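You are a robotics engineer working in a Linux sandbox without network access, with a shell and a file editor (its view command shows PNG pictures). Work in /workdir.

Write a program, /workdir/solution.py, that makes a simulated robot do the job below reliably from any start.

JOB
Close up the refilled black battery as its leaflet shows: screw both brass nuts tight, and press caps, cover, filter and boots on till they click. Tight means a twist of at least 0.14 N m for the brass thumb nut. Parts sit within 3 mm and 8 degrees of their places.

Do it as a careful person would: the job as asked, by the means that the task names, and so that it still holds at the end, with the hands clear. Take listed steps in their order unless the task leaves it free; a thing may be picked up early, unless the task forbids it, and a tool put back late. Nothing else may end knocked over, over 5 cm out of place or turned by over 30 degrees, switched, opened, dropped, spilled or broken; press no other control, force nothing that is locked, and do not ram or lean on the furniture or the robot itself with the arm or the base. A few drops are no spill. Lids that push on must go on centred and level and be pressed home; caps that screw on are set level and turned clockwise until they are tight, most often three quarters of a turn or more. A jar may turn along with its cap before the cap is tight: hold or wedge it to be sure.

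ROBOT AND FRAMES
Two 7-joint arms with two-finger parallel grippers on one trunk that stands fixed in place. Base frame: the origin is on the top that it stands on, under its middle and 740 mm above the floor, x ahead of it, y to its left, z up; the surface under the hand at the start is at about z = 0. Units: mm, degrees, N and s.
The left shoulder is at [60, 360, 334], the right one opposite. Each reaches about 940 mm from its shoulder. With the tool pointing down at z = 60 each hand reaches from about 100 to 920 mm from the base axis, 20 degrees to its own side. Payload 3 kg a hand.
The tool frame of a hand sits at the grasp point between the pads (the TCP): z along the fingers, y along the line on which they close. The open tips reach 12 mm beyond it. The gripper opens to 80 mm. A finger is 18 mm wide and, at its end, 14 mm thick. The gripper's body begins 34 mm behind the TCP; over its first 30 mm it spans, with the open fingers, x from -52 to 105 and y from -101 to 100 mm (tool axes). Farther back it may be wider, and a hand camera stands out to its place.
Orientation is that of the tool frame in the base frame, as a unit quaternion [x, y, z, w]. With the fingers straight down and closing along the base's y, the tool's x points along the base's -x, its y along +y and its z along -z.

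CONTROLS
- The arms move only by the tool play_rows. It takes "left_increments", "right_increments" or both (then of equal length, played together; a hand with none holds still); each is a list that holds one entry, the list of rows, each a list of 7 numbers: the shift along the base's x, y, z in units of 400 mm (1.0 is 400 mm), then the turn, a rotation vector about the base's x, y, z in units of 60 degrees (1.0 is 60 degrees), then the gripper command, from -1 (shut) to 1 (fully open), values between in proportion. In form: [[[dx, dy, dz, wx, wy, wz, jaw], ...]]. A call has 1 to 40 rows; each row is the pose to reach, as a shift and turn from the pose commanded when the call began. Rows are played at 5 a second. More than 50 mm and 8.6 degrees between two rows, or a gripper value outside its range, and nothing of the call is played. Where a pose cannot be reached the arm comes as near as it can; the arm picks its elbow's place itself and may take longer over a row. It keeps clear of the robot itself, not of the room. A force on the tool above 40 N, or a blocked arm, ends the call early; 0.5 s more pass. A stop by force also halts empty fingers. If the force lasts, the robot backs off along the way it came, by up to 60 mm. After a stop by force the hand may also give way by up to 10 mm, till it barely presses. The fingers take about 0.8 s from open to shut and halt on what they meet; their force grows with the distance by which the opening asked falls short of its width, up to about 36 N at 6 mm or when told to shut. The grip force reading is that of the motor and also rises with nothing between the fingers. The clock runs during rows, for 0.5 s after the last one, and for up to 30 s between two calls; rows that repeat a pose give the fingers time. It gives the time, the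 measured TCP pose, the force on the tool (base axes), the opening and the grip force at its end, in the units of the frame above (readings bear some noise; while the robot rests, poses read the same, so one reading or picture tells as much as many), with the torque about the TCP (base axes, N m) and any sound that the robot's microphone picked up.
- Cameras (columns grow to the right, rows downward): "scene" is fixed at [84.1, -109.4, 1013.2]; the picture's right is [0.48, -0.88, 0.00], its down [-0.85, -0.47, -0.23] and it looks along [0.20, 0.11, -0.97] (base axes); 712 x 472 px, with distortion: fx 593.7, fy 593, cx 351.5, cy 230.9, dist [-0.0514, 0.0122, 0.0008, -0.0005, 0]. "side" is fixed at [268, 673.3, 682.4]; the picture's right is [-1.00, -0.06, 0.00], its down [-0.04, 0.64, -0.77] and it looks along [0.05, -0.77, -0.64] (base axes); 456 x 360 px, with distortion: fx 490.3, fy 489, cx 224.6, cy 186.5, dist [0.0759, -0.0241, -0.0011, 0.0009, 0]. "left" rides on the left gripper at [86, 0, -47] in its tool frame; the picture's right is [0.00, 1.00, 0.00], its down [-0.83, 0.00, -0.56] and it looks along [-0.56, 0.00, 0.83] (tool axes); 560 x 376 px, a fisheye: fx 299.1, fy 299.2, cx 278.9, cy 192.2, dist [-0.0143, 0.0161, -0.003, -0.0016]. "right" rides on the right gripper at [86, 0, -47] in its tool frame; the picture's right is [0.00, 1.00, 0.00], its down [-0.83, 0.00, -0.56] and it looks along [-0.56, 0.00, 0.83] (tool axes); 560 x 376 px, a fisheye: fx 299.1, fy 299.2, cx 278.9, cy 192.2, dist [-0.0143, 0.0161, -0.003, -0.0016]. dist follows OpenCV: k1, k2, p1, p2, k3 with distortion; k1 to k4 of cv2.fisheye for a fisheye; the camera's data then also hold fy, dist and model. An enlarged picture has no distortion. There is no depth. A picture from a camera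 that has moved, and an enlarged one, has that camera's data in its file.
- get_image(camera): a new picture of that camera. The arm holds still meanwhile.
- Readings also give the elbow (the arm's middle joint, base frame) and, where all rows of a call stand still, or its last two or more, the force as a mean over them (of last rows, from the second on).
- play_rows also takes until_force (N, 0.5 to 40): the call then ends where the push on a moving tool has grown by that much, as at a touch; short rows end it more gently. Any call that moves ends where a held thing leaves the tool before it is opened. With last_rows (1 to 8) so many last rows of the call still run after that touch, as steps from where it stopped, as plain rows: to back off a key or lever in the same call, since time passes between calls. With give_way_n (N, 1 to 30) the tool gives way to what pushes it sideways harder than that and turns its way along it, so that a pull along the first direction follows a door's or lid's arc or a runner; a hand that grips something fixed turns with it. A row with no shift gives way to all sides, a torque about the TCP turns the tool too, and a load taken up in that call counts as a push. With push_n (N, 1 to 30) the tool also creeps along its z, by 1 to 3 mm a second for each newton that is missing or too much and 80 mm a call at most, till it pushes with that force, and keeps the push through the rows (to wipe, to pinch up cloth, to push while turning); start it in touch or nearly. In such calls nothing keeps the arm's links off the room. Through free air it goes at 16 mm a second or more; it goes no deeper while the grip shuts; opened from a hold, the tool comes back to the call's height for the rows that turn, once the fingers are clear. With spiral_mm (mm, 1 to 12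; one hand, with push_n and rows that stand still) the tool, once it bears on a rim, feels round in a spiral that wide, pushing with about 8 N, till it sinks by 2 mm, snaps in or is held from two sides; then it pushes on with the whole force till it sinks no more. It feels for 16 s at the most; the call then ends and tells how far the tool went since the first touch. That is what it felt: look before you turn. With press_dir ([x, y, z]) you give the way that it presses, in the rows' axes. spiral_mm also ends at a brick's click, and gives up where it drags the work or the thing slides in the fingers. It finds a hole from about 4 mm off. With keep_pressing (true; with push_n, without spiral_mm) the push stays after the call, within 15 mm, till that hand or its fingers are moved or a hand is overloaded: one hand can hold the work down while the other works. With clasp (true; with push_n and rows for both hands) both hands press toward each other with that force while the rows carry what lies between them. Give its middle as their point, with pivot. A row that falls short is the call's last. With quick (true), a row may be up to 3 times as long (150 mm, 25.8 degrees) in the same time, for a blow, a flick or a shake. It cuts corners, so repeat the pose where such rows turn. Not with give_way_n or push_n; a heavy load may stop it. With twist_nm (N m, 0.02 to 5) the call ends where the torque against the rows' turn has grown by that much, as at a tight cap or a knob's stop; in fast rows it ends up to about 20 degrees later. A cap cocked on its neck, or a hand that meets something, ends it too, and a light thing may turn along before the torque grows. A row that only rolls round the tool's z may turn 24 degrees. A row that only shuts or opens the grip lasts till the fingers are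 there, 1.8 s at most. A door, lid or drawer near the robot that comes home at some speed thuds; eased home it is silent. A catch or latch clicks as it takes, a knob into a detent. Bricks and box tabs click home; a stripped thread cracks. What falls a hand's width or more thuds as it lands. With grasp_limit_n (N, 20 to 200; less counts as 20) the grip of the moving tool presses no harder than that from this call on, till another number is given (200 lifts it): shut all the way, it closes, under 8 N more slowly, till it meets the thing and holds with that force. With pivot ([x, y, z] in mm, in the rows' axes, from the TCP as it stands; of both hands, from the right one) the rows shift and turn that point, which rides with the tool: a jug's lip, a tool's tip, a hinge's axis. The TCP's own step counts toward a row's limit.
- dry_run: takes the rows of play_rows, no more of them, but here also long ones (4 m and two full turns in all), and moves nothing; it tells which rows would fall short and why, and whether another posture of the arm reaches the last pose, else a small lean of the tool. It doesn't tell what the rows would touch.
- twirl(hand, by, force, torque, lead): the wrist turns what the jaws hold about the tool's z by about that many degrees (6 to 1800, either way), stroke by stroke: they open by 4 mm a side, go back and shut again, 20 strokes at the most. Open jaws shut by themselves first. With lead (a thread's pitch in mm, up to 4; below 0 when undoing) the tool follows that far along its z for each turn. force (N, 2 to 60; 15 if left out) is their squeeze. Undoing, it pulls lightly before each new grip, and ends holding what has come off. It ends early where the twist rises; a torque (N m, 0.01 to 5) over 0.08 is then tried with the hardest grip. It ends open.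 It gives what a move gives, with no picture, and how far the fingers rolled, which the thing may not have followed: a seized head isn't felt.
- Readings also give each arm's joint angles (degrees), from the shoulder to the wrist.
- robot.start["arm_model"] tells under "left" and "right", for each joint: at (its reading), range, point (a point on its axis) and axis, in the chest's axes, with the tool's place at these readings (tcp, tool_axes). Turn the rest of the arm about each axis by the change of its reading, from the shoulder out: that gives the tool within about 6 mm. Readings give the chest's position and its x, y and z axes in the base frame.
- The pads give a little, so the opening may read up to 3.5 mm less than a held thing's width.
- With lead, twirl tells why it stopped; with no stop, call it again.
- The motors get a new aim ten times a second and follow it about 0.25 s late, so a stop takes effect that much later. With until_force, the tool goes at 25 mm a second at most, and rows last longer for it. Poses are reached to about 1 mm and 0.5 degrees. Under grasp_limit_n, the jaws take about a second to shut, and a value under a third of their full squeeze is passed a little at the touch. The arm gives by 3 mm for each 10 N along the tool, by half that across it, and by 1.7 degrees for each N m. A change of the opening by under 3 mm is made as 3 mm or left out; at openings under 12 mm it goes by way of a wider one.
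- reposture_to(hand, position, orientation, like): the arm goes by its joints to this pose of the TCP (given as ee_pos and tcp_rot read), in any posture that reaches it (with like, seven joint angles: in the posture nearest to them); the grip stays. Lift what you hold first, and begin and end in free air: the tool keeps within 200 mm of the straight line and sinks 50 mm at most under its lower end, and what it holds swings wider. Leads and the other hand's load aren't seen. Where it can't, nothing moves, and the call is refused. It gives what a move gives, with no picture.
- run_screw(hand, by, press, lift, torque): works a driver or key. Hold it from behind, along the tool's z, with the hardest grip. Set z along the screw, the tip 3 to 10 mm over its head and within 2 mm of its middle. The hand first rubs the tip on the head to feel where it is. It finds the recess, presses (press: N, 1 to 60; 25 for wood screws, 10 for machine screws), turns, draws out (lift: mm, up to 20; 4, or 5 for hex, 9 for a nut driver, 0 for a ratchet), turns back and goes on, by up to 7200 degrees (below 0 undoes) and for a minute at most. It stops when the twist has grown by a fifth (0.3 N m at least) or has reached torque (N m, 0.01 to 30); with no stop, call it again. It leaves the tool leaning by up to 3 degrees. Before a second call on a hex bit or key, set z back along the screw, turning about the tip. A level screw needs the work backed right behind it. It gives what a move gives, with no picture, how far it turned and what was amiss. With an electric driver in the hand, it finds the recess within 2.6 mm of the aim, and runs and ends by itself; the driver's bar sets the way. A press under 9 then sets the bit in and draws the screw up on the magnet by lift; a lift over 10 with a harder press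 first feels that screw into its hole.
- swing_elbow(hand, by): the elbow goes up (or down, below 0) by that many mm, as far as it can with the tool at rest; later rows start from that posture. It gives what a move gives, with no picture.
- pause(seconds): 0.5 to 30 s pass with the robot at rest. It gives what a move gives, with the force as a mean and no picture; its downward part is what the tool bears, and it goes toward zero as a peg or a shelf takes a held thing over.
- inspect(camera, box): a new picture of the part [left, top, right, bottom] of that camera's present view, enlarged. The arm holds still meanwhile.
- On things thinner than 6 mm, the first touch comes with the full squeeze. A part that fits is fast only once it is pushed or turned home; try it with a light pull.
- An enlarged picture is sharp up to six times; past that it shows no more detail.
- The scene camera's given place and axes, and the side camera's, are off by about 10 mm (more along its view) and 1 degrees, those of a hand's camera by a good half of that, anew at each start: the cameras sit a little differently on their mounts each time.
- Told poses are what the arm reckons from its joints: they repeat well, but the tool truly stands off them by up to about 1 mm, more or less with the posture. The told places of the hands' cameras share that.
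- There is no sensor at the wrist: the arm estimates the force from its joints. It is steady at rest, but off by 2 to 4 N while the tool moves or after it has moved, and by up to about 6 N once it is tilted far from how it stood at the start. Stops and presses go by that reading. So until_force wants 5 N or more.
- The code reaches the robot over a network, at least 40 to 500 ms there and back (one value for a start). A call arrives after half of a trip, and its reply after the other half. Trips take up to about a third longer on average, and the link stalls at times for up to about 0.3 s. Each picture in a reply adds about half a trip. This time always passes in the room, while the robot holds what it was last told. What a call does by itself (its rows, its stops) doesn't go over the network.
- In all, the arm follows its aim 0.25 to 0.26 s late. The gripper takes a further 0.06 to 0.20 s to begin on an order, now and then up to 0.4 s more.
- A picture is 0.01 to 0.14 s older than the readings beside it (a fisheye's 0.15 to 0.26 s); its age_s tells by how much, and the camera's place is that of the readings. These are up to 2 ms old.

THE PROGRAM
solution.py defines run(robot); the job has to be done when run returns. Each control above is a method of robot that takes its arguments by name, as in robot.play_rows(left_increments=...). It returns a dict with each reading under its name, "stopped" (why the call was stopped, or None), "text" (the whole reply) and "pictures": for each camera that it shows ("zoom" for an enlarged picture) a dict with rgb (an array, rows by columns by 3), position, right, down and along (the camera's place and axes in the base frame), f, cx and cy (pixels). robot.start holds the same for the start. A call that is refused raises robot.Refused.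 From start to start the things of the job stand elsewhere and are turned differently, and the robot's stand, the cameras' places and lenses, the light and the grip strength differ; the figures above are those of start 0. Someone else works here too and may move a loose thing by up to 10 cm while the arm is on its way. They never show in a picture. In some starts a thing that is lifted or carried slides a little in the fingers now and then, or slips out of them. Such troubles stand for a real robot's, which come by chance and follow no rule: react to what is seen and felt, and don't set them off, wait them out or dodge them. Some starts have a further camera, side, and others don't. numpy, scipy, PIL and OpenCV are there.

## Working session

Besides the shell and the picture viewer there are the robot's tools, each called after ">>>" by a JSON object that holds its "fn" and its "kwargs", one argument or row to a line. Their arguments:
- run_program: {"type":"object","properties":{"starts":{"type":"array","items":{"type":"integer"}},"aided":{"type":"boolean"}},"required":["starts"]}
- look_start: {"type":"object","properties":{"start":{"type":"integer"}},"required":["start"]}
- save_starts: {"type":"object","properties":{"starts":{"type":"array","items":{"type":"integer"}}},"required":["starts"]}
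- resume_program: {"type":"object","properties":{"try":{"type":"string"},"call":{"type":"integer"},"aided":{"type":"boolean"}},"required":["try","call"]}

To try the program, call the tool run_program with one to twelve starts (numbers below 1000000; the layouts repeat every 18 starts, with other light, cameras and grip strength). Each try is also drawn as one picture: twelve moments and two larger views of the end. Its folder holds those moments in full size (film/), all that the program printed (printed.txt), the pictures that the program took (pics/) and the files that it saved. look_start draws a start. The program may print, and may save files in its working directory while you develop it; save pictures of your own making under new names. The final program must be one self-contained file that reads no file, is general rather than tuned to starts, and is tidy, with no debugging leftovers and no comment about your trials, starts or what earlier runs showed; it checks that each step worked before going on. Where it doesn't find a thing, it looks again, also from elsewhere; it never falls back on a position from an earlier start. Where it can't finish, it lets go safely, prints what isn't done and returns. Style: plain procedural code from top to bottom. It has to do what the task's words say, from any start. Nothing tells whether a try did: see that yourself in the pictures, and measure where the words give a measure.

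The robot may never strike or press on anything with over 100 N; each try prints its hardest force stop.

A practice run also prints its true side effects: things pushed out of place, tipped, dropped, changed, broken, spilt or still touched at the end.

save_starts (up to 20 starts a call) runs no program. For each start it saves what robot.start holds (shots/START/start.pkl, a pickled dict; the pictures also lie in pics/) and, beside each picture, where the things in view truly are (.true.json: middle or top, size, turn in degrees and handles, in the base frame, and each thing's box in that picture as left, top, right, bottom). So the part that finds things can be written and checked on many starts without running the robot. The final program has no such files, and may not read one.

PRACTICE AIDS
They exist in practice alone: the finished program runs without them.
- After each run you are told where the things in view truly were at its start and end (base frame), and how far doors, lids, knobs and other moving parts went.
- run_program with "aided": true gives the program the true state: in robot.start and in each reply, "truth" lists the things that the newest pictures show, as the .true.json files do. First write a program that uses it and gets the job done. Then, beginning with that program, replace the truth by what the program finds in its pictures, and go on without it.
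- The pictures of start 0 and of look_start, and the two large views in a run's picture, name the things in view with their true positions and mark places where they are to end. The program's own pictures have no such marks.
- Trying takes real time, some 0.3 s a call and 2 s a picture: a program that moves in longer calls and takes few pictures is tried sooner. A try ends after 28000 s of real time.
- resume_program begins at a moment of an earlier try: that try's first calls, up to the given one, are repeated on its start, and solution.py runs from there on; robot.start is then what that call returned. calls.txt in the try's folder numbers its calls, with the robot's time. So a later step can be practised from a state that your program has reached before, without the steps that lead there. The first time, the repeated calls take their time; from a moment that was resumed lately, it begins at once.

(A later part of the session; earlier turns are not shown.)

>>> {"fn": "run_program", "kwargs": {
  "starts": [19,20,21,26,31,34,44],
  "aided": true
}}

```text
start 19: the program ran to its end; ended at 1304 s after 728 calls; force stops 0; side effects: none; picture: runs/024_start19/film.png
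truly, at the start (base frame, mm): refilled battery middle [228.0, -80.0, 58.0], turned -85.0 degrees; terminal spacer middle [120.0, -168.0, 5.0], turned -69.0 degrees; terminal spacer middle [91.0, 0.0, 5.0], turned 20.0 degrees; rubber valve cap middle [198.0, 122.0, 6.0], turned -62.0 degrees; rubber valve cap middle [440.0, 117.0, 6.0], turned -37.0 degrees; rubber valve cap middle [307.0, -129.0, 6.0], turned 129.0 degrees; rubber valve cap middle [142.0, 131.0, 6.0], turned 157.0 degrees; rubber valve cap middle [309.0, -69.0, 6.0], turned 167.0 degrees; rubber valve cap middle [60.0, -56.0, 6.0], turned 155.0 degrees; long valve cover middle [319.0, 234.0, 7.0], turned -80.0 degrees; white vent filter middle [259.0, 57.0, 9.0], turned 147.0 degrees; brass thumb nut middle [141.0, -66.0, 6.0], turned 107.0 degrees; brass thumb nut middle [297.0, -205.0, 6.0], turned -123.0 degrees; red terminal boot middle [21.0, -100.0, 15.0], turned 156.0 degrees; black terminal boot middle [334.0, -292.0, 15.0], turned 146.0 degrees; leaflet middle [555.0, -145.0, 133.0], turned -87.0 degrees
truly, at the end (base frame, mm): refilled battery middle [229.0, -80.0, 58.0], turned -85.0 degrees; terminal spacer middle [264.0, -137.0, 98.0], turned -38.0 degrees; terminal spacer middle [254.0, -17.0, 98.0], turned 14.0 degrees; rubber valve cap middle [208.0, -46.0, 86.0], turned -90.0 degrees; rubber valve cap middle [209.0, -70.0, 86.0], turned -102.0 degrees; rubber valve cap middle [215.0, -140.0, 86.0], turned 136.0 degrees; rubber valve cap middle [206.0, -23.0, 86.0], turned 127.0 degrees; rubber valve cap middle [213.0, -117.0, 86.0], turned 173.0 degrees; rubber valve cap middle [211.0, -93.0, 86.0], turned -102.0 degrees; long valve cover middle [210.0, -81.0, 87.0],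 turned -85.0 degrees; white vent filter middle [260.0, -77.0, 95.0], turned 147.0 degrees; brass thumb nut middle [264.0, -138.0, 108.0], turned 151.0 degrees; brass thumb nut middle [254.0, -17.0, 108.0], turned -162.0 degrees; red terminal boot middle [254.0, -17.0, 105.0], turned 101.0 degrees; black terminal boot middle [264.0, -138.0, 105.0], turned 151.0 degrees
The battery is closed up.

start 20: the program ran to its end; ended at 1234 s after 655 calls; force stops 0; side effects: none; picture: runs/024_start20/film.png
truly, at the start (base frame, mm): refilled battery middle [152.0, -78.0, 58.0], turned 154.0 degrees; terminal spacer middle [186.0, 66.0, 5.0], turned 163.0 degrees; terminal spacer middle [340.0, -122.0, 5.0], turned -28.0 degrees; rubber valve cap middle [245.0, 35.0, 6.0], turned 8.0 degrees; rubber valve cap middle [226.0, -178.0, 6.0], turned -71.0 degrees; rubber valve cap middle [369.0, -70.0, 6.0], turned 38.0 degrees; rubber valve cap middle [-3.0, -198.0, 6.0], turned 154.0 degrees; rubber valve cap middle [382.0, 16.0, 6.0], turned -52.0 degrees; rubber valve cap middle [355.0, -238.0, 6.0], turned -14.0 degrees; long valve cover middle [331.0, 77.0, 7.0], turned -90.0 degrees; white vent filter middle [186.0, -298.0, 9.0], turned -85.0 degrees; brass thumb nut middle [290.0, -259.0, 6.0], turned 98.0 degrees; brass thumb nut middle [158.0, -250.0, 6.0], turned -143.0 degrees; red terminal boot middle [243.0, -244.0, 15.0], turned 106.0 degrees; black terminal boot middle [375.0, -293.0, 15.0], turned 41.0 degrees; leaflet middle [553.0, -54.0, 133.0], turned -86.0 degrees
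truly, at the end (base frame, mm): refilled battery middle [151.0, -79.0, 58.0], turned 153.0 degrees; terminal spacer middle [83.0, -78.0, 98.0], turned 110.0 degrees; terminal spacer middle [192.0, -134.0, 98.0], turned -44.0 degrees; rubber valve cap middle [191.0, -78.0, 86.0], turned 84.0 degrees; rubber valve cap middle [108.0, -36.0, 86.0], turned -172.0 degrees; rubber valve cap middle [170.0, -68.0, 86.0], turned -37.0 degrees; rubber valve cap middle [129.0, -46.0, 86.0], turned 47.0 degrees; rubber valve cap middle [149.0, -57.0, 86.0], turned -73.0 degrees; rubber valve cap middle [212.0, -89.0, 86.0], turned 73.0 degrees; long valve cover middle [160.0, -62.0, 87.0], turned -27.0 degrees; white vent filter middle [137.0, -107.0, 95.0], turned -95.0 degrees; brass thumb nut middle [192.0, -134.0, 108.0], turned -154.0 degrees; brass thumb nut middle [83.0, -78.0, 108.0], turned 151.0 degrees; red terminal boot middle [192.0, -134.0, 105.0], turned 159.0 degrees; black terminal boot middle [83.0, -78.0, 105.0], turned -17.0 degrees
filter: the arm fell short of its aim
The battery is closed up.

start 21: the program ran to its end; ended at 1260 s after 707 calls; force stops 0; side effects: none; picture: runs/024_start21/film.png
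truly, at the start (base frame, mm): refilled battery middle [214.0, -45.0, 58.0], turned 114.0 degrees; terminal spacer middle [114.0, -65.0, 5.0], turned -130.0 degrees; terminal spacer middle [94.0, -113.0, 5.0], turned -61.0 degrees; rubber valve cap middle [383.0, 111.0, 6.0], turned 177.0 degrees; rubber valve cap middle [410.0, -43.0, 6.0], turned 86.0 degrees; rubber valve cap middle [154.0, 152.0, 6.0], turned -132.0 degrees; rubber valve cap middle [60.0, -214.0, 6.0], turned 94.0 degrees; rubber valve cap middle [276.0, -201.0, 6.0], turned -174.0 degrees; rubber valve cap middle [384.0, -78.0, 6.0], turned -115.0 degrees; long valve cover middle [237.0, 161.0, 7.0], turned -96.0 degrees; white vent filter middle [364.0, -173.0, 9.0], turned 60.0 degrees; brass thumb nut middle [333.0, -303.0, 6.0], turned 86.0 degrees; brass thumb nut middle [330.0, -111.0, 6.0], turned -168.0 degrees; red terminal boot middle [320.0, -46.0, 15.0], turned 117.0 degrees; black terminal boot middle [114.0, -205.0, 15.0], turned 52.0 degrees; leaflet middle [544.0, -167.0, 133.0], turned -91.0 degrees
truly, at the end (base frame, mm): refilled battery middle [214.0, -46.0, 58.0], turned 114.0 degrees; terminal spacer middle [212.0, -114.0, 98.0], turned -157.0 degrees; rubber valve cap middle [217.0, -6.0, 86.0], turned -143.0 degrees; rubber valve cap middle [207.0, 16.0, 86.0], turned 134.0 degrees; rubber valve cap middle [227.0, -27.0, 86.0], turned -149.0 degrees; long valve cover middle [232.0, -38.0, 87.0], turned -66.0 degrees; white vent filter middle [186.0, -59.0, 95.0], turned -73.0 degrees; brass thumb nut middle [162.0, -3.0, 108.0], turned 89.0 degrees; brass thumb nut middle [212.0, -114.0, 108.0], turned -126.0 degrees; red terminal boot middle [212.0, -114.0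, 105.0], turned 109.0 degrees; black terminal boot middle [162.0, -3.0, 105.0], turned -46.0 degrees
cap: the cap slipped out of the fingers
cap: the arm fell short of its aim
cover: the hand met something on its way down
The battery is closed up.

start 26: the program ran to its end; ended at 1665 s after 1027 calls; force stops 0; side effects: none; picture: runs/024_start26/film.png
truly, at the start (base frame, mm): refilled battery middle [56.0, 160.0, 58.0], turned -121.0 degrees; terminal spacer middle [287.0, 265.0, 5.0], turned 55.0 degrees; terminal spacer middle [342.0, 361.0, 5.0], turned -16.0 degrees; rubber valve cap middle [335.0, 104.0, 6.0], turned -174.0 degrees; rubber valve cap middle [165.0, 442.0, 6.0], turned 67.0 degrees; rubber valve cap middle [73.0, 517.0, 6.0], turned 160.0 degrees; rubber valve cap middle [283.0, 332.0, 6.0], turned -34.0 degrees; rubber valve cap middle [214.0, 104.0, 6.0], turned -47.0 degrees; rubber valve cap middle [220.0, 342.0, 6.0], turned 88.0 degrees; long valve cover middle [253.0, 472.0, 7.0], turned 90.0 degrees; white vent filter middle [224.0, 301.0, 9.0], turned 163.0 degrees; brass thumb nut middle [340.0, 402.0, 6.0], turned 33.0 degrees; brass thumb nut middle [325.0, 9.0, 6.0], turned -133.0 degrees; red terminal boot middle [382.0, 122.0, 15.0], turned 83.0 degrees; black terminal boot middle [117.0, 24.0, 15.0], turned 57.0 degrees; leaflet middle [539.0, 177.0, 133.0], turned -91.0 degrees
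truly, at the end (base frame, mm): refilled battery middle [56.0, 160.0, 58.0], turned -121.0 degrees; terminal spacer middle [287.0, 265.0, 5.0], turned 55.0 degrees; terminal spacer middle [342.0, 361.0, 5.0], turned -16.0 degrees; rubber valve cap middle [58.0, 200.0, 86.0], turned -168.0 degrees; rubber valve cap middle [22.0, 139.0, 86.0], turned 83.0 degrees; rubber valve cap middle [415.0, -192.0, 7.0], turned 52.0 degrees; rubber valve cap middle [46.0, 180.0, 86.0], turned -107.0 degrees; rubber valve cap middle [70.0, 220.0, 86.0], turned -117.0 degrees; rubber valve cap middle [34.0, 160.0, 86.0], turned 38.0 degrees; long valve cover middle [295.0, 88.0, 7.0], turned 30.0 degrees; white vent filter middle [224.0, 301.0, 9.0], turned 163.0 degrees; brass thumb nut middle [340.0, 402.0, 6.0], turned 33.0 degrees; brass thumb nut middle [325.0, 9.0, 6.0], turned -133.0 degrees; red terminal boot middle [382.0, 122.0, 15.0], turned 83.0 degrees; black terminal boot middle [117.0, 24.0, 15.0], turned 57.0 degrees
cap: the cap slipped out of the fingers
cap: the cap lies the other way round
cap: the cap lies the other way round
cap: the cap lies the other way round
cap: the cap slipped out of the fingers
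cap: the cap slipped out of the fingers
cap: no cap is to be seen
cap: no cap is to be seen
cap: no cap is to be seen
cap: no cap is to be seen
cap: no cap is to be seen
cap: no cap is to be seen
cap: no cap is to be seen
cap: no cap is to be seen
cap: no cap is to be seen
Not done: cap, cover, filter, spacer, spacer, nut, nut, black boot, red boot

start 31: the program ran to its end; ended at 710 s after 464 calls; force stops 0; side effects: none; picture: runs/024_start31/film.png
truly, at the start (base frame, mm): refilled battery middle [301.0, -122.0, 58.0], turned 8.0 degrees; terminal spacer middle [233.0, 101.0, 5.0], turned 28.0 degrees; terminal spacer middle [193.0, -184.0, 5.0], turned -56.0 degrees; rubber valve cap middle [237.0, 141.0, 6.0], turned -43.0 degrees; rubber valve cap middle [407.0, 138.0, 6.0], turned 178.0 degrees; rubber valve cap middle [143.0, 68.0, 6.0], turned 12.0 degrees; rubber valve cap middle [397.0, 179.0, 6.0], turned 169.0 degrees; rubber valve cap middle [278.0, 236.0, 6.0], turned -15.0 degrees; rubber valve cap middle [43.0, 75.0, 6.0], turned -73.0 degrees; long valve cover middle [385.0, 37.0, 7.0], turned -94.0 degrees; white vent filter middle [374.0, -253.0, 9.0], turned -80.0 degrees; brass thumb nut middle [424.0, -231.0, 6.0], turned 165.0 degrees; brass thumb nut middle [316.0, -246.0, 6.0], turned 141.0 degrees; red terminal boot middle [282.0, 36.0, 15.0], turned 128.0 degrees; black terminal boot middle [287.0, -38.0, 15.0], turned 81.0 degrees; plate pack middle [371.0, -316.0, 60.0], turned -90.0 degrees
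truly, at the end (base frame, mm): refilled battery middle [301.0, -121.0, 58.0], turned 8.0 degrees; terminal spacer middle [233.0, 101.0, 5.0], turned 28.0 degrees; terminal spacer middle [193.0, -184.0, 5.0], turned -56.0 degrees; rubber valve cap middle [315.0, -138.0, 86.0], turned -118.0 degrees; rubber valve cap middle [269.0, -145.0, 86.0], turned 62.0 degrees; rubber valve cap middle [292.0, -142.0, 86.0], turned -40.0 degrees; rubber valve cap middle [245.0, -149.0, 86.0], turned 70.0 degrees; rubber valve cap middle [338.0, -135.0, 86.0], turned -121.0 degrees; rubber valve cap middle [362.0, -132.0, 86.0], turned 173.0 degrees; long valve cover middle [303.0, -140.0, 87.0], turned -172.0 degrees; white vent filter middle [374.0, -253.0, 9.0], turned -80.0 degrees; brass thumb nut middle [424.0, -231.0, 6.0], turned 165.0 degrees; brass thumb nut middle [316.0, -246.0, 6.0], turned 141.0 degrees; red terminal boot middle [282.0, 36.0, 15.0], turned 128.0 degrees; black terminal boot middle [287.0, -38.0, 15.0], turned 81.0 degrees
filter: no hand can get at the filter
filter: no hand can get at the filter
filter: no hand can get at the filter
filter: no hand can get at the filter
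filter: no hand can get at the filter
filter: no hand can get at the filter
filter: no hand can get at the filter
filter: no hand can get at the filter
filter: no hand can get at the filter
Not done: filter, spacer, spacer, nut, nut, black boot, red boot

start 34: the program ran to its end; ended at 1240 s after 742 calls; force stops 0; side effects: none; picture: runs/024_start34/film.png
truly, at the start (base frame, mm): refilled battery middle [292.0, -64.0, 58.0], turned 90.0 degrees; terminal spacer middle [431.0, -211.0, 5.0], turned -168.0 degrees; terminal spacer middle [201.0, -139.0, 5.0], turned -178.0 degrees; rubber valve cap middle [91.0, 160.0, 6.0], turned -95.0 degrees; rubber valve cap middle [237.0, 158.0, 6.0], turned 160.0 degrees; rubber valve cap middle [178.0, 141.0, 6.0], turned 96.0 degrees; rubber valve cap middle [135.0, -107.0, 6.0], turned -125.0 degrees; rubber valve cap middle [179.0, -98.0, 6.0], turned -140.0 degrees; rubber valve cap middle [386.0, 85.0, 6.0], turned 159.0 degrees; long valve cover middle [441.0, 39.0, 7.0], turned 85.0 degrees; white vent filter middle [281.0, -276.0, 9.0], turned 63.0 degrees; brass thumb nut middle [80.0, -242.0, 6.0], turned -173.0 degrees; brass thumb nut middle [309.0, 42.0, 6.0], turned -103.0 degrees; red terminal boot middle [367.0, -183.0, 15.0], turned 121.0 degrees; black terminal boot middle [207.0, -200.0, 15.0], turned -41.0 degrees; leaflet middle [582.0, 460.0, 133.0], turned -90.0 degrees
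truly, at the end (base frame, mm): refilled battery middle [290.0, -64.0, 58.0], turned 90.0 degrees; terminal spacer middle [261.0, -125.0, 98.0], turned 94.0 degrees; terminal spacer middle [260.0, -4.0, 98.0], turned 92.0 degrees; rubber valve cap middle [309.0, -52.0, 86.0], turned -143.0 degrees; rubber valve cap middle [309.0, -5.0, 86.0], turned 136.0 degrees; long valve cover middle [309.0, -64.0, 87.0], turned 90.0 degrees; white vent filter middle [259.0, -64.0, 95.0], turned -9.0 degrees; brass thumb nut middle [260.0, -3.0, 108.0], turned 78.0 degrees; brass thumb nut middle [260.0, -125.0, 108.0], turned -137.0 degrees; red terminal boot middle [260.0, -125.0, 105.0], turned -171.0 degrees; black terminal boot middle [260.0, -3.0, 105.0], turned -67.0 degrees
The battery is closed up.

start 44: the program ran to its end; ended at 1586 s after 975 calls; force stops 0; side effects: none; picture: runs/024_start44/film.png
truly, at the start (base frame, mm): refilled battery middle [56.0, 160.0, 58.0], turned -121.0 degrees; terminal spacer middle [287.0, 265.0, 5.0], turned 55.0 degrees; terminal spacer middle [342.0, 361.0, 5.0], turned -16.0 degrees; rubber valve cap middle [335.0, 104.0, 6.0], turned -174.0 degrees; rubber valve cap middle [165.0, 442.0, 6.0], turned 67.0 degrees; rubber valve cap middle [73.0, 517.0, 6.0], turned 160.0 degrees; rubber valve cap middle [283.0, 332.0, 6.0], turned -34.0 degrees; rubber valve cap middle [214.0, 104.0, 6.0], turned -47.0 degrees; rubber valve cap middle [220.0, 342.0, 6.0], turned 88.0 degrees; long valve cover middle [253.0, 472.0, 7.0], turned 90.0 degrees; white vent filter middle [224.0, 301.0, 9.0], turned 163.0 degrees; brass thumb nut middle [340.0, 402.0, 6.0], turned 33.0 degrees; brass thumb nut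 middle [325.0, 9.0, 6.0], turned -133.0 degrees; red terminal boot middle [382.0, 122.0, 15.0], turned 83.0 degrees; black terminal boot middle [117.0, 24.0, 15.0], turned 57.0 degrees; leaflet middle [539.0, 177.0, 133.0], turned -91.0 degrees
truly, at the end (base frame, mm): refilled battery middle [57.0, 159.0, 58.0], turned -121.0 degrees; terminal spacer middle [114.0, 197.0, 98.0], turned 17.0 degrees; terminal spacer middle [51.0, 91.0, 98.0], turned 146.0 degrees; rubber valve cap middle [59.0, 199.0, 86.0], turned -171.0 degrees; rubber valve cap middle [11.0, 118.0, 86.0], turned 113.0 degrees; rubber valve cap middle [23.0, 138.0, 86.0], turned -159.0 degrees; rubber valve cap middle [47.0, 178.0, 86.0], turned -109.0 degrees; rubber valve cap middle [71.0, 219.0, 86.0], turned -128.0 degrees; rubber valve cap middle [35.0, 158.0, 86.0], turned 33.0 degrees; long valve cover middle [41.0, 168.0, 87.0], turned -121.0 degrees; white vent filter middle [84.0, 143.0, 95.0], turned 169.0 degrees; brass thumb nut middle [52.0, 91.0, 108.0], turned 128.0 degrees; brass thumb nut middle [114.0, 196.0, 108.0], turned -149.0 degrees; red terminal boot middle [114.0, 196.0, 105.0], turned 155.0 degrees; black terminal boot middle [52.0, 91.0, 105.0], turned 140.0 degrees
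cap: the cap has not clicked
cap: the cover slipped out of the fingers
cap: the arm fell short of its aim
The battery is closed up.
```

```bash
cd /workdir && ls && ls src dev && wc -l src/*.py && cat build.sh tr.sh f.sh && ls runs | tail -20
```

```text
__pycache__
build.sh
dev
f.sh
last.sh
mont.py
pics
runs
shots
solution.py
src
start0
t0.py
t1.py
tr.sh
dev:
ba.py
c1.py
c2.py
c3.py
c4.py
c5.py
c6.py
c7.py
c8.py
c9.py
e1.py
e2.py
e3.py
e4.py
e5.py
e6.py
ed.py
geo.py
h1.py
h2.py
he0.npy
he0b.npy
hooks.py
jm.py
kin.py
lib0.py
lib1.py
load.py
mounts.pkl
rv.py
s1.py
s2.py
s3.py
s4.py
s5.py
s6.py
s7.py
s8.py
slides.py
t1.py
t2.py
t3.py
t4.py
t5.py
t6.py
v3.py
v4.py
views0.pkl
views1.pkl
views10.pkl
views11.pkl
views2.pkl
views3.pkl
views4.pkl
views5.pkl
views6.pkl
views7.pkl
views8.pkl
views9.pkl
x1.py
x2.py
x3.py
x4.py
x5.py
x6.py

src:
00_head.py
10_camera.py
15_fingers.py
20_battery.py
25_parts.py
30_room.py
40_move.py
50_look.py
60_pick.py
70_fit.py
80_run.py
   45 src/00_head.py
  163 src/10_camera.py
   30 src/15_fingers.py
   82 src/20_battery.py
  190 src/25_parts.py
  198 src/30_room.py
  213 src/40_move.py
  184 src/50_look.py
  294 src/60_pick.py
  234 src/70_fit.py
   87 src/80_run.py
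 1720 total
#!/bin/sh
# sh build.sh -> solution.py with dev hooks; sh build.sh final -> clean
cd /workdir; if [ "$1" = final ]; then cat src/*.py > solution.py; else cat src/*.py $1 dev/hooks.py > solution.py; fi; python3 -m py_compile solution.py
#!/bin/sh
# tr.sh run from to
awk -v a=${2:-0} -v b=${3:-99999} '{if ($1 ~ /^[0-9]+$/) n=$1; if (n>=a && n<=b) print}' runs/$1*/trace.txt | sed -e 's/ (the readings are from after the stop); the commanded pose is now the measured one//' -e 's/ (right hand)//;s/ (left hand)//;s/the force on the tool passed its limit at 40 N/LIMIT/;s/stopped in row/row/;s/<_run_module_as_main//;s/, /,/g' | cut -c1-${4:-170}
#!/bin/bash
# f.sh run pattern before after width
n=$(grep -n -m1 -E "$2" runs/$1/trace.txt | cut -d: -f1); echo "=== $1"; sed -n "$((n-$3)),$((n+$4))p" runs/$1/trace.txt | sed -e 's/ (the readings are from after the stop)//;s/; the commanded pose is now the measured one//' -e 's/ (right hand)//;s/ (left hand)//;s/, /,/g' -e 's/Tz [-0-9.]* //' -e 's/the arm would //;s/another posture of the arm reaches the last pose/OTHERPOSTURE/;s/no clear posture reaches the last pose from here/NOPOSTURE/;s/row [0-9,]* (row/(row/;s/the force on the tool passed its limit at/LIMIT/;s/<set_on//;s/<fetch//' | cut -c1-${5:-150}
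021_start21
021_start23
021_start25
021_start26
021_start29
021_start31
021_start33
021_start34
021_start35
022_start0
022_start1
022_start2
023_start34
024_start19
024_start20
024_start21
024_start26
024_start31
024_start34
024_start44
```

```bash
cd /workdir && cat src/00_head.py src/10_camera.py src/15_fingers.py src/20_battery.py
```

```text
"""Close up the refilled battery in the leaflet's order: caps, cover, filter, spacers, nuts, boots.

Units are mm, degrees and N. The battery's own frame has x along its length (the red terminal
at -x), y toward the terminal row and z up from the bench.
"""
import itertools

import cv2
import numpy as np
from scipy import ndimage
from scipy.optimize import least_squares
from scipy.spatial.transform import Rotation

HANDS = {"left": 1, "right": -1}
UP = np.array([0.0, 0.0, 1.0])

# Round parts: radius and height.
ROUND = {"cap": (7.0, 11.0), "filter": (8.0, 18.0), "spacer": (7.0, 9.0), "nut": (9.0, 11.0),
         "black boot": (13.0, 29.0), "red boot": (13.0, 29.0)}
BEVEL = {"cap": 1.0, "filter": 0.8, "spacer": 0.0, "nut": 0.4, "black boot": 1.5, "red boot": 1.5}
BORE = {"spacer": 3.8, "nut": 3.1}
MOUTH = {"cap": 5.4, "black boot": 10.1, "red boot": 10.1}  # radius of the opening in the foot
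STEM = {"filter": (5.0, 8.0), "nut": (6.0, 3.0)}  # radius and height of a narrower foot
COVER = (73.5, 22.0, 15.0)  # half length, half width, height

# The battery, in its own frame.
NECKS = [((i - 2.5) * 23.5, -18.8) for i in range(6)]
STUDS = [(-61.0, 30.25), (61.0, 30.25)]
VENT = (0.0, 31.3)
RIBS = 84.0  # the level of the ribs beside the necks

# The leaflet's steps: the part, its place, the level of its foot when home, and the level at which it enters.
STEPS = ([("cap", neck, 80.0, 87.0) for neck in NECKS]
         + [("cover", (0.0, -18.8), 80.0, 83.0), ("filter", VENT, 86.0, 94.0)]
         + [("spacer", stud, 93.5, 115.0) for stud in STUDS]
         + [("nut", stud, 102.5, 115.0) for stud in STUDS]
         + [("black boot", STUDS[1], 90.0, 113.5), ("red boot", STUDS[0], 90.0, 113.5)])

TIP = 11.8  # from the TCP to the finger tips
CAMERA = np.array([85.9, 0.0, -46.9])  # in the tool frame
CAMERA_LEAN = 34.25  # of its view toward the fingers


class Setback(Exception):
    """A step did not work out."""


# ---------------------------------------------------------------- geometry and cameras

def turn(axis, degrees):
    return Rotation.from_euler(axis, degrees, degrees=True).as_matrix()


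def turn_by(vector):
    return Rotation.from_rotvec(vector, degrees=True).as_matrix()


def unit(v):
    return v / (np.linalg.norm(v, axis=-1, keepdims=True) + 1e-12)


def wrap(angle, period=360.0):
    return (angle + period / 2) % period - period / 2


def apart(a, b):
    return float(np.hypot(a[0] - b[0], a[1] - b[1]))


def lattice(*axes):
    return np.stack(np.meshgrid(*axes, indexing="ij"), -1).reshape(-1, len(axes)).astype(float)


def mounted(picture, mount):
    """The picture with its camera's true place, given the mount's error in camera axes."""
    told = np.stack([picture["right"], picture["down"], picture["along"]], 1)
    return {**picture, "eye": picture["position"] + told @ mount[:3], "axes": told @ turn_by(mount[3:])}


def fisheye_gain(view, angle):
    return np.polyval([*view["dist"][::-1], 1.0], angle ** 2)


def project(view, points):
    x, y, z = np.moveaxis((np.asarray(points, float) - view["eye"]) @ view["axes"], -1, 0)
    if view.get("model") == "fisheye":
        radius = np.hypot(x, y) + 1e-9
        angle = np.minimum(np.arctan2(radius, z), 1.4)
        scale = angle * fisheye_gain(view, angle) / radius
    else:
        scale = 1 / np.maximum(z, 1.0)
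    return np.stack([view["cx"] + view["f"] * scale * x,
                     view["cy"] + view.get("fy", view["f"]) * scale * y], -1)


def on_level(view, pixels, z):
    """Where the rays of an enlarged picture's pixels meet the level z."""
    flat = (np.asarray(pixels, float) - [view["cx"], view["cy"]]) / view["f"]
    rays = np.concatenate([flat, np.ones_like(flat[..., :1])], -1) @ view["axes"].T
    return view["eye"] + rays * (z - view["eye"][2]) / np.minimum(rays[..., 2:], -1e-3)


def inside(view, pixels, border=3):
    height, width = view["rgb"].shape[:2]
    return np.all((pixels >= border) & (pixels <= [width - 1 - border, height - 1 - border]), -1)


def sample(image, pixels):
    """The nearest pixels' values."""
    columns = np.clip(np.rint(pixels[..., 0]), 0, image.shape[1] - 1).astype(int)
    rows = np.clip(np.rint(pixels[..., 1]), 0, image.shape[0] - 1).astype(int)
    return image[rows, columns]


# ---------------------------------------------------------------- fitting edge models to pictures
# An edge model is an array of rows: a point and the edge's direction there.

def line_edges(start, end, count):
    start, end = np.array(start, float), np.array(end, float)
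    points = start + (end - start) * np.linspace(0.12, 0.88, count)[:, None]
    return np.hstack([points, np.tile(unit(end - start), (count, 1))])


def box_edges(x0, x1, y0, y1, z, count):
    corners = [(x0, y0, z), (x1, y0, z), (x1, y1, z), (x0, y1, z)]
    return np.vstack([line_edges(corners[i - 1], corners[i], count) for i in range(4)])


def ring_edges(x, y, z, radius, count):
    angle = np.arange(count) * 2 * np.pi / count
    cos, sin = np.cos(angle), np.sin(angle)
    return np.stack([x + radius * cos, y + radius * sin, z + 0 * cos, -sin, cos, 0 * cos], 1)


def placed(edges, position, rotation):
    return np.hstack([edges[:, :3] @ rotation.T + position, edges[:, 3:] @ rotation.T])


def edge_pixels(view, edges):
    pixels = project(view, edges[:, :3])
    along = unit(project(view, edges[:, :3] + 0.1 * edges[:, 3:]) - pixels)
    return pixels, along[:, ::-1] * [1, -1]


def seek_edges(view, edges, reach):
    """For each model point: the picture's edge within reach pixels, its normal and its weight."""
    pixels, normals = edge_pixels(view, edges)
    steps = np.arange(-reach - 3, reach + 3.01, 0.25)
    probes = (pixels[:, None] + steps[:, None] * normals[:, None]).astype(np.float32)
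    image, along = view["rgb"].astype(np.float32), (normals[:, None, ::-1] * [1, -1]).astype(np.float32)
    colours = np.mean([cv2.remap(image, probes + aside * along, None, cv2.INTER_LINEAR, borderMode=cv2.BORDER_REPLICATE)
                       for aside in (-1.5, -0.5, 0.5, 1.5)], 0)
    slope = 4 * np.linalg.norm(ndimage.gaussian_filter1d(colours, 3, axis=1, order=1), axis=2)
    peaks = (slope >= np.roll(slope, 1, 1)) & (slope > np.roll(slope, -1, 1)) & (np.abs(steps) <= reach)
    best = np.argmax(slope * peaks * np.exp(-(steps / reach) ** 2), 1)
    strength = (slope * peaks * np.clip(130 / (colours.mean(2) + 20), 1, 2.5))[np.arange(len(best)), best]
    weight = np.clip((strength - 4) / 16, 0, 1) * inside(view, pixels, 5)
    return pixels + steps[best, None] * normals, normals, weight


def fit_edges(model, guess, spread, reaches):
    """Fit the parameters of model(parameters) -> [(view, edges), ...] with a shrinking search reach.

    Gives the parameters and the share of the points in view that lie on an edge of the picture.
    """
    guess = values = np.array(guess, float)
    for reach in reaches:
        found = [seek_edges(view, edges, reach) for view, edges in model(values)]

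        def misses(trial):
            return np.concatenate([np.sum((project(view, edges[:, :3]) - at) * normals, 1)
                                   for (view, edges), (at, normals, _) in zip(model(trial), found)])

        strength = weight = np.concatenate([item[2] for item in found])
        for _ in range(3):
            values = least_squares(lambda v: np.r_[misses(v) * weight, (v - guess) / spread], values,
                                   method="lm", max_nfev=3 * len(guess) + 3).x
            weight = strength / np.sqrt(1 + (misses(values) / (0.2 * reach)) ** 2)
    shown = sum(inside(view, project(view, edges[:, :3]), 5).sum() for view, edges in model(values))
    hits = (np.abs(misses(values)) < 0.5 * reaches[-1]) & (strength > 0.15)
    return values, hits.sum() / max(shown, 0.5 * len(hits))


def best_shift(view, edges, shifts, blur):
    """The shift of an edge model, out of the given ones, that lays it best on the picture's edges."""
    image = cv2.GaussianBlur(view["rgb"].astype(np.float32), (0, 0), blur)
    down, right = np.gradient(image, axis=(0, 1))
    tensor = np.stack([(right * right - down * down).sum(2), 2 * (right * down).sum(2)], -1)
    tensor /= np.linalg.norm(tensor, axis=2, keepdims=True) + (14 / blur) ** 2
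    across, up = edge_pixels(view, edges)[1].T
    wanted = np.stack([across * across - up * up, 2 * across * up], -1)
    scores = []
    for some in np.array_split(shifts, 1 + len(shifts) // 2000):
        pixels = project(view, edges[:, :3] + some[:, None])
        scores.append(np.mean(np.sum(sample(tensor, pixels) * wanted, -1) * inside(view, pixels), 1))
    scores = np.concatenate(scores)
    return shifts[np.argmax(scores)], scores.max()


def tones(rgb):
    """Log brightness, greenness and warmth."""
    red, green, blue = np.moveaxis(np.log(np.asarray(rgb, np.float32) + 8), -1, 0)
    return (red + green + blue) / 3, green - (red + blue) / 2, red - blue


def is_red(rgb):
    _, green, warm = tones(rgb)
    return (green < -0.13) & (warm > 0.35)


# ---------------------------------------------------------------- a hand camera's mount, from its fingers

# Edges of one fully open finger in the tool frame.
FINGER_LINES = np.array([
    (8.75, 49.41, 8.49, 8.60, 49.50, -5.51), (6.26, 40.55, 11.42, 6.93, 48.54, 11.10),
    (9.04, 54.00, 8.00, 8.83, 54.26, -5.48), (8.99, 48.04, -5.99, -9.01, 47.92, -6.07),
    (-8.77, 40.01, -5.49, -8.93, 48.00, -5.63), (8.74, 55.61, -5.86, 9.39, 60.41, -14.07),
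    (-8.89, 47.91, -6.12, -9.85, 52.87, -14.37), (-8.79, 40.01, -5.49, -8.71, 39.91, 0.01),
    (9.04, 47.85, -6.10, 9.72, 54.51, -17.24)])


def from_tool(view):
    """The same view, with its camera's place given in the tool frame."""
    rotation = np.stack([-np.array(view["down"]), view["right"], view["along"]], 1) @ turn("y", CAMERA_LEAN)
    return {**view, "eye": (view["eye"] - view["position"]) @ rotation + CAMERA, "axes": rotation.T @ view["axes"]}


def fit_mount(whole, close_ups):
    """The mount's error, from the whole picture and one close-up of each open finger."""
    fingers = [np.vstack([line_edges(line[:3] * [1, side, 1], line[3:] * [1, side, 1], 10) for line in FINGER_LINES])
               for side in (-1, 1)]
    both, told = np.vstack(fingers), from_tool(mounted(whole, np.zeros(6)))
    span = np.arange(-20, 20.1, 1.0)
    shift = best_shift(told, both[::3], lattice(span, span, span[::2]) @ told["axes"].T, 1.6)[0]
    mount = fit_edges(lambda m: [(from_tool(mounted(whole, m)), both)], np.r_[-shift @ told["axes"], 0, 0, 0],
                      np.repeat([5.0, 0.5], 3), (4, 3, 2))[0]
    return fit_edges(lambda m: [(from_tool(mounted(view, m)), edges) for view, edges in zip(close_ups, fingers)],
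                     mount, np.repeat([5.0, 1.0], 3), (7, 5, 3, 3))


# ---------------------------------------------------------------- seeing the battery
# Its pose is x, y, z and heading.

def on_battery(pose, points):
    return np.asarray(points, float) @ turn("z", pose[3]).T + pose[:3]


def battery_edges():
    edges = [line_edges((-74.8, -43.2, 79.5), (74.8, -43.2, 79.5), 20),
             box_edges(-39.7, 39.7, 19.35, 43.55, 94.1, 8), ring_edges(*VENT, 94.1, 5.7, 20),
             box_edges(24.9, 33.45, 32.5, 36.6, 94.1, 5)]
    edges += [ring_edges(x, y, 87.05, 2.88, 12) for x, y in NECKS]
    for side, stud in zip((-1, 1), STUDS):
        edges += [line_edges((side * 74.8, -43.2, 79.5), (side * 74.8, 15, 79.5), 10),
                  box_edges(side * 47.9, side * 74.35, 16.8, 43.6, 89.5, 6),
                  ring_edges(*stud, 93.4, 8.45, 20), ring_edges(*stud, 115.0, 2.05, 8)]
    arm = np.vstack([line_edges((1.8, -1.08, 0), (4.4, -1.08, 0), 3), line_edges((4.7, -0.4, 0), (4.7, 0.4, 0), 2),
                     line_edges((4.4, 1.08, 0), (1.8, 1.08, 0), 3)])
    edges += [placed(arm, (-29.55, 32.05, 94.1), turn("z", angle)) for angle in (0, 90, 180, 270)]
    return np.vstack(edges)


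def battery_guesses(view):
    """Poses that put the red terminal on a red patch and the white + and - signs on bright marks."""
    rgb = cv2.GaussianBlur(view["rgb"], (0, 0), 1.0)
    bright = tones(rgb)[0]
    signs = np.array([(-29.5, 32, 94), (29.2, 34.5, 94)]) - [*STUDS[0], 90]
    around = np.array([(4.5, 5.5, 0), (4.5, -5.5, 0), (-4.5, 5.5, 0), (-4.5, -5.5, 0)])
    headings = np.arange(0.0, 360.0, 1.0)
    turns = np.array([turn("z", heading) for heading in headings])
    shifts = lattice(range(-6, 7, 2), range(-6, 7, 2), [0])
    guesses = []
    for outline in cv2.findContours(is_red(rgb).astype(np.uint8), cv2.RETR_EXTERNAL, cv2.CHAIN_APPROX_SIMPLE)[0]:
        middle, sides, _ = cv2.minAreaRect(on_level(view, outline[:, 0], 90)[:, :2].astype(np.float32))
        if min(sides) < 20 or max(sides) > 45:
            continue

        def probe(point):
            return sample(bright, project(view, [*middle, 90] + shifts[:, None] + turns @ point))

        marks = [probe(sign) - np.max([probe(sign + step) for step in around], 0) for sign in signs]
        score = np.min(marks, 0) + 0.3 * np.sum(marks, 0)
        i, j = np.unravel_index(np.argmax(score), score.shape)
        if score[i, j] > 0.1:
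            guesses.append(np.r_[[*middle, 0] + shifts[i] - turns[j] @ [*STUDS[0], 0], headings[j]])
    return guesses


def fit_battery(view, guess, edges):
    """The battery's pose near the guess, and how well the picture bears it out."""
    pixel = np.linalg.norm(on_battery(guess, (0, 0, 90)) - view["eye"]) / view["f"]
    shifts = lattice(np.arange(-4, 4.1), np.arange(-4, 4.1), [0])
    tries = [(*best_shift(view, placed(edges, guess[:3], turn("z", heading)), shifts, max(1.0, 0.6 / pixel)), heading)
             for heading in guess[3] + np.arange(-3, 3.1)]
    shift, _, heading = max(tries, key=lambda item: item[1])
    return fit_edges(lambda pose: [(view, placed(edges, pose[:3], turn("z", pose[3])))],
                     np.r_[guess[:3] + shift, heading], 3.0, (4, 3, 2, 2))


def battery_blocks(fitted):
    """The battery and the parts on it as upright blocks: x, y, half length, half width (0 if round), top."""
    blocks = [(0, 0, 75, 43.5, 80), (0, 31.5, 40, 12, 94)]
    for x, y in STUDS:
        blocks += [(x, y, 13.3, 13.3, 89.5), (x, y, 8.5, 0, 93.4), (x, y, 3, 0, 115)]
    for kind, (x, y), home, _ in fitted:
        length, width, height = COVER if kind == "cover" else (ROUND[kind][0], 0, ROUND[kind][1])
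        blocks.append((x, y, length, width, home + height))
    return blocks + [(x, y, 4.5, 0, 87) for x, y in NECKS]


def open_battery_edges(view, pose, fitted):
    """The battery's edges that neither it nor the parts on it hide from this camera."""
    edges = battery_edges()
    eye = (view["eye"] - pose[:3]) @ turn("z", pose[3])
    rays = edges[:, None, :3] + unit(eye - edges[:, :3])[:, None] * np.arange(2.0, 70.0, 1.5)[:, None]
    hidden = np.zeros(rays.shape[:2], bool)
    for x, y, length, width, top in battery_blocks(fitted):
        dx, dy = np.abs(rays[..., 0] - x), np.abs(rays[..., 1] - y)
        hidden |= ((dx < length) & (dy < width) if width else np.hypot(dx, dy) < length + 0.7) & (rays[..., 2] < top)
    return edges[~hidden.any(1)]
```

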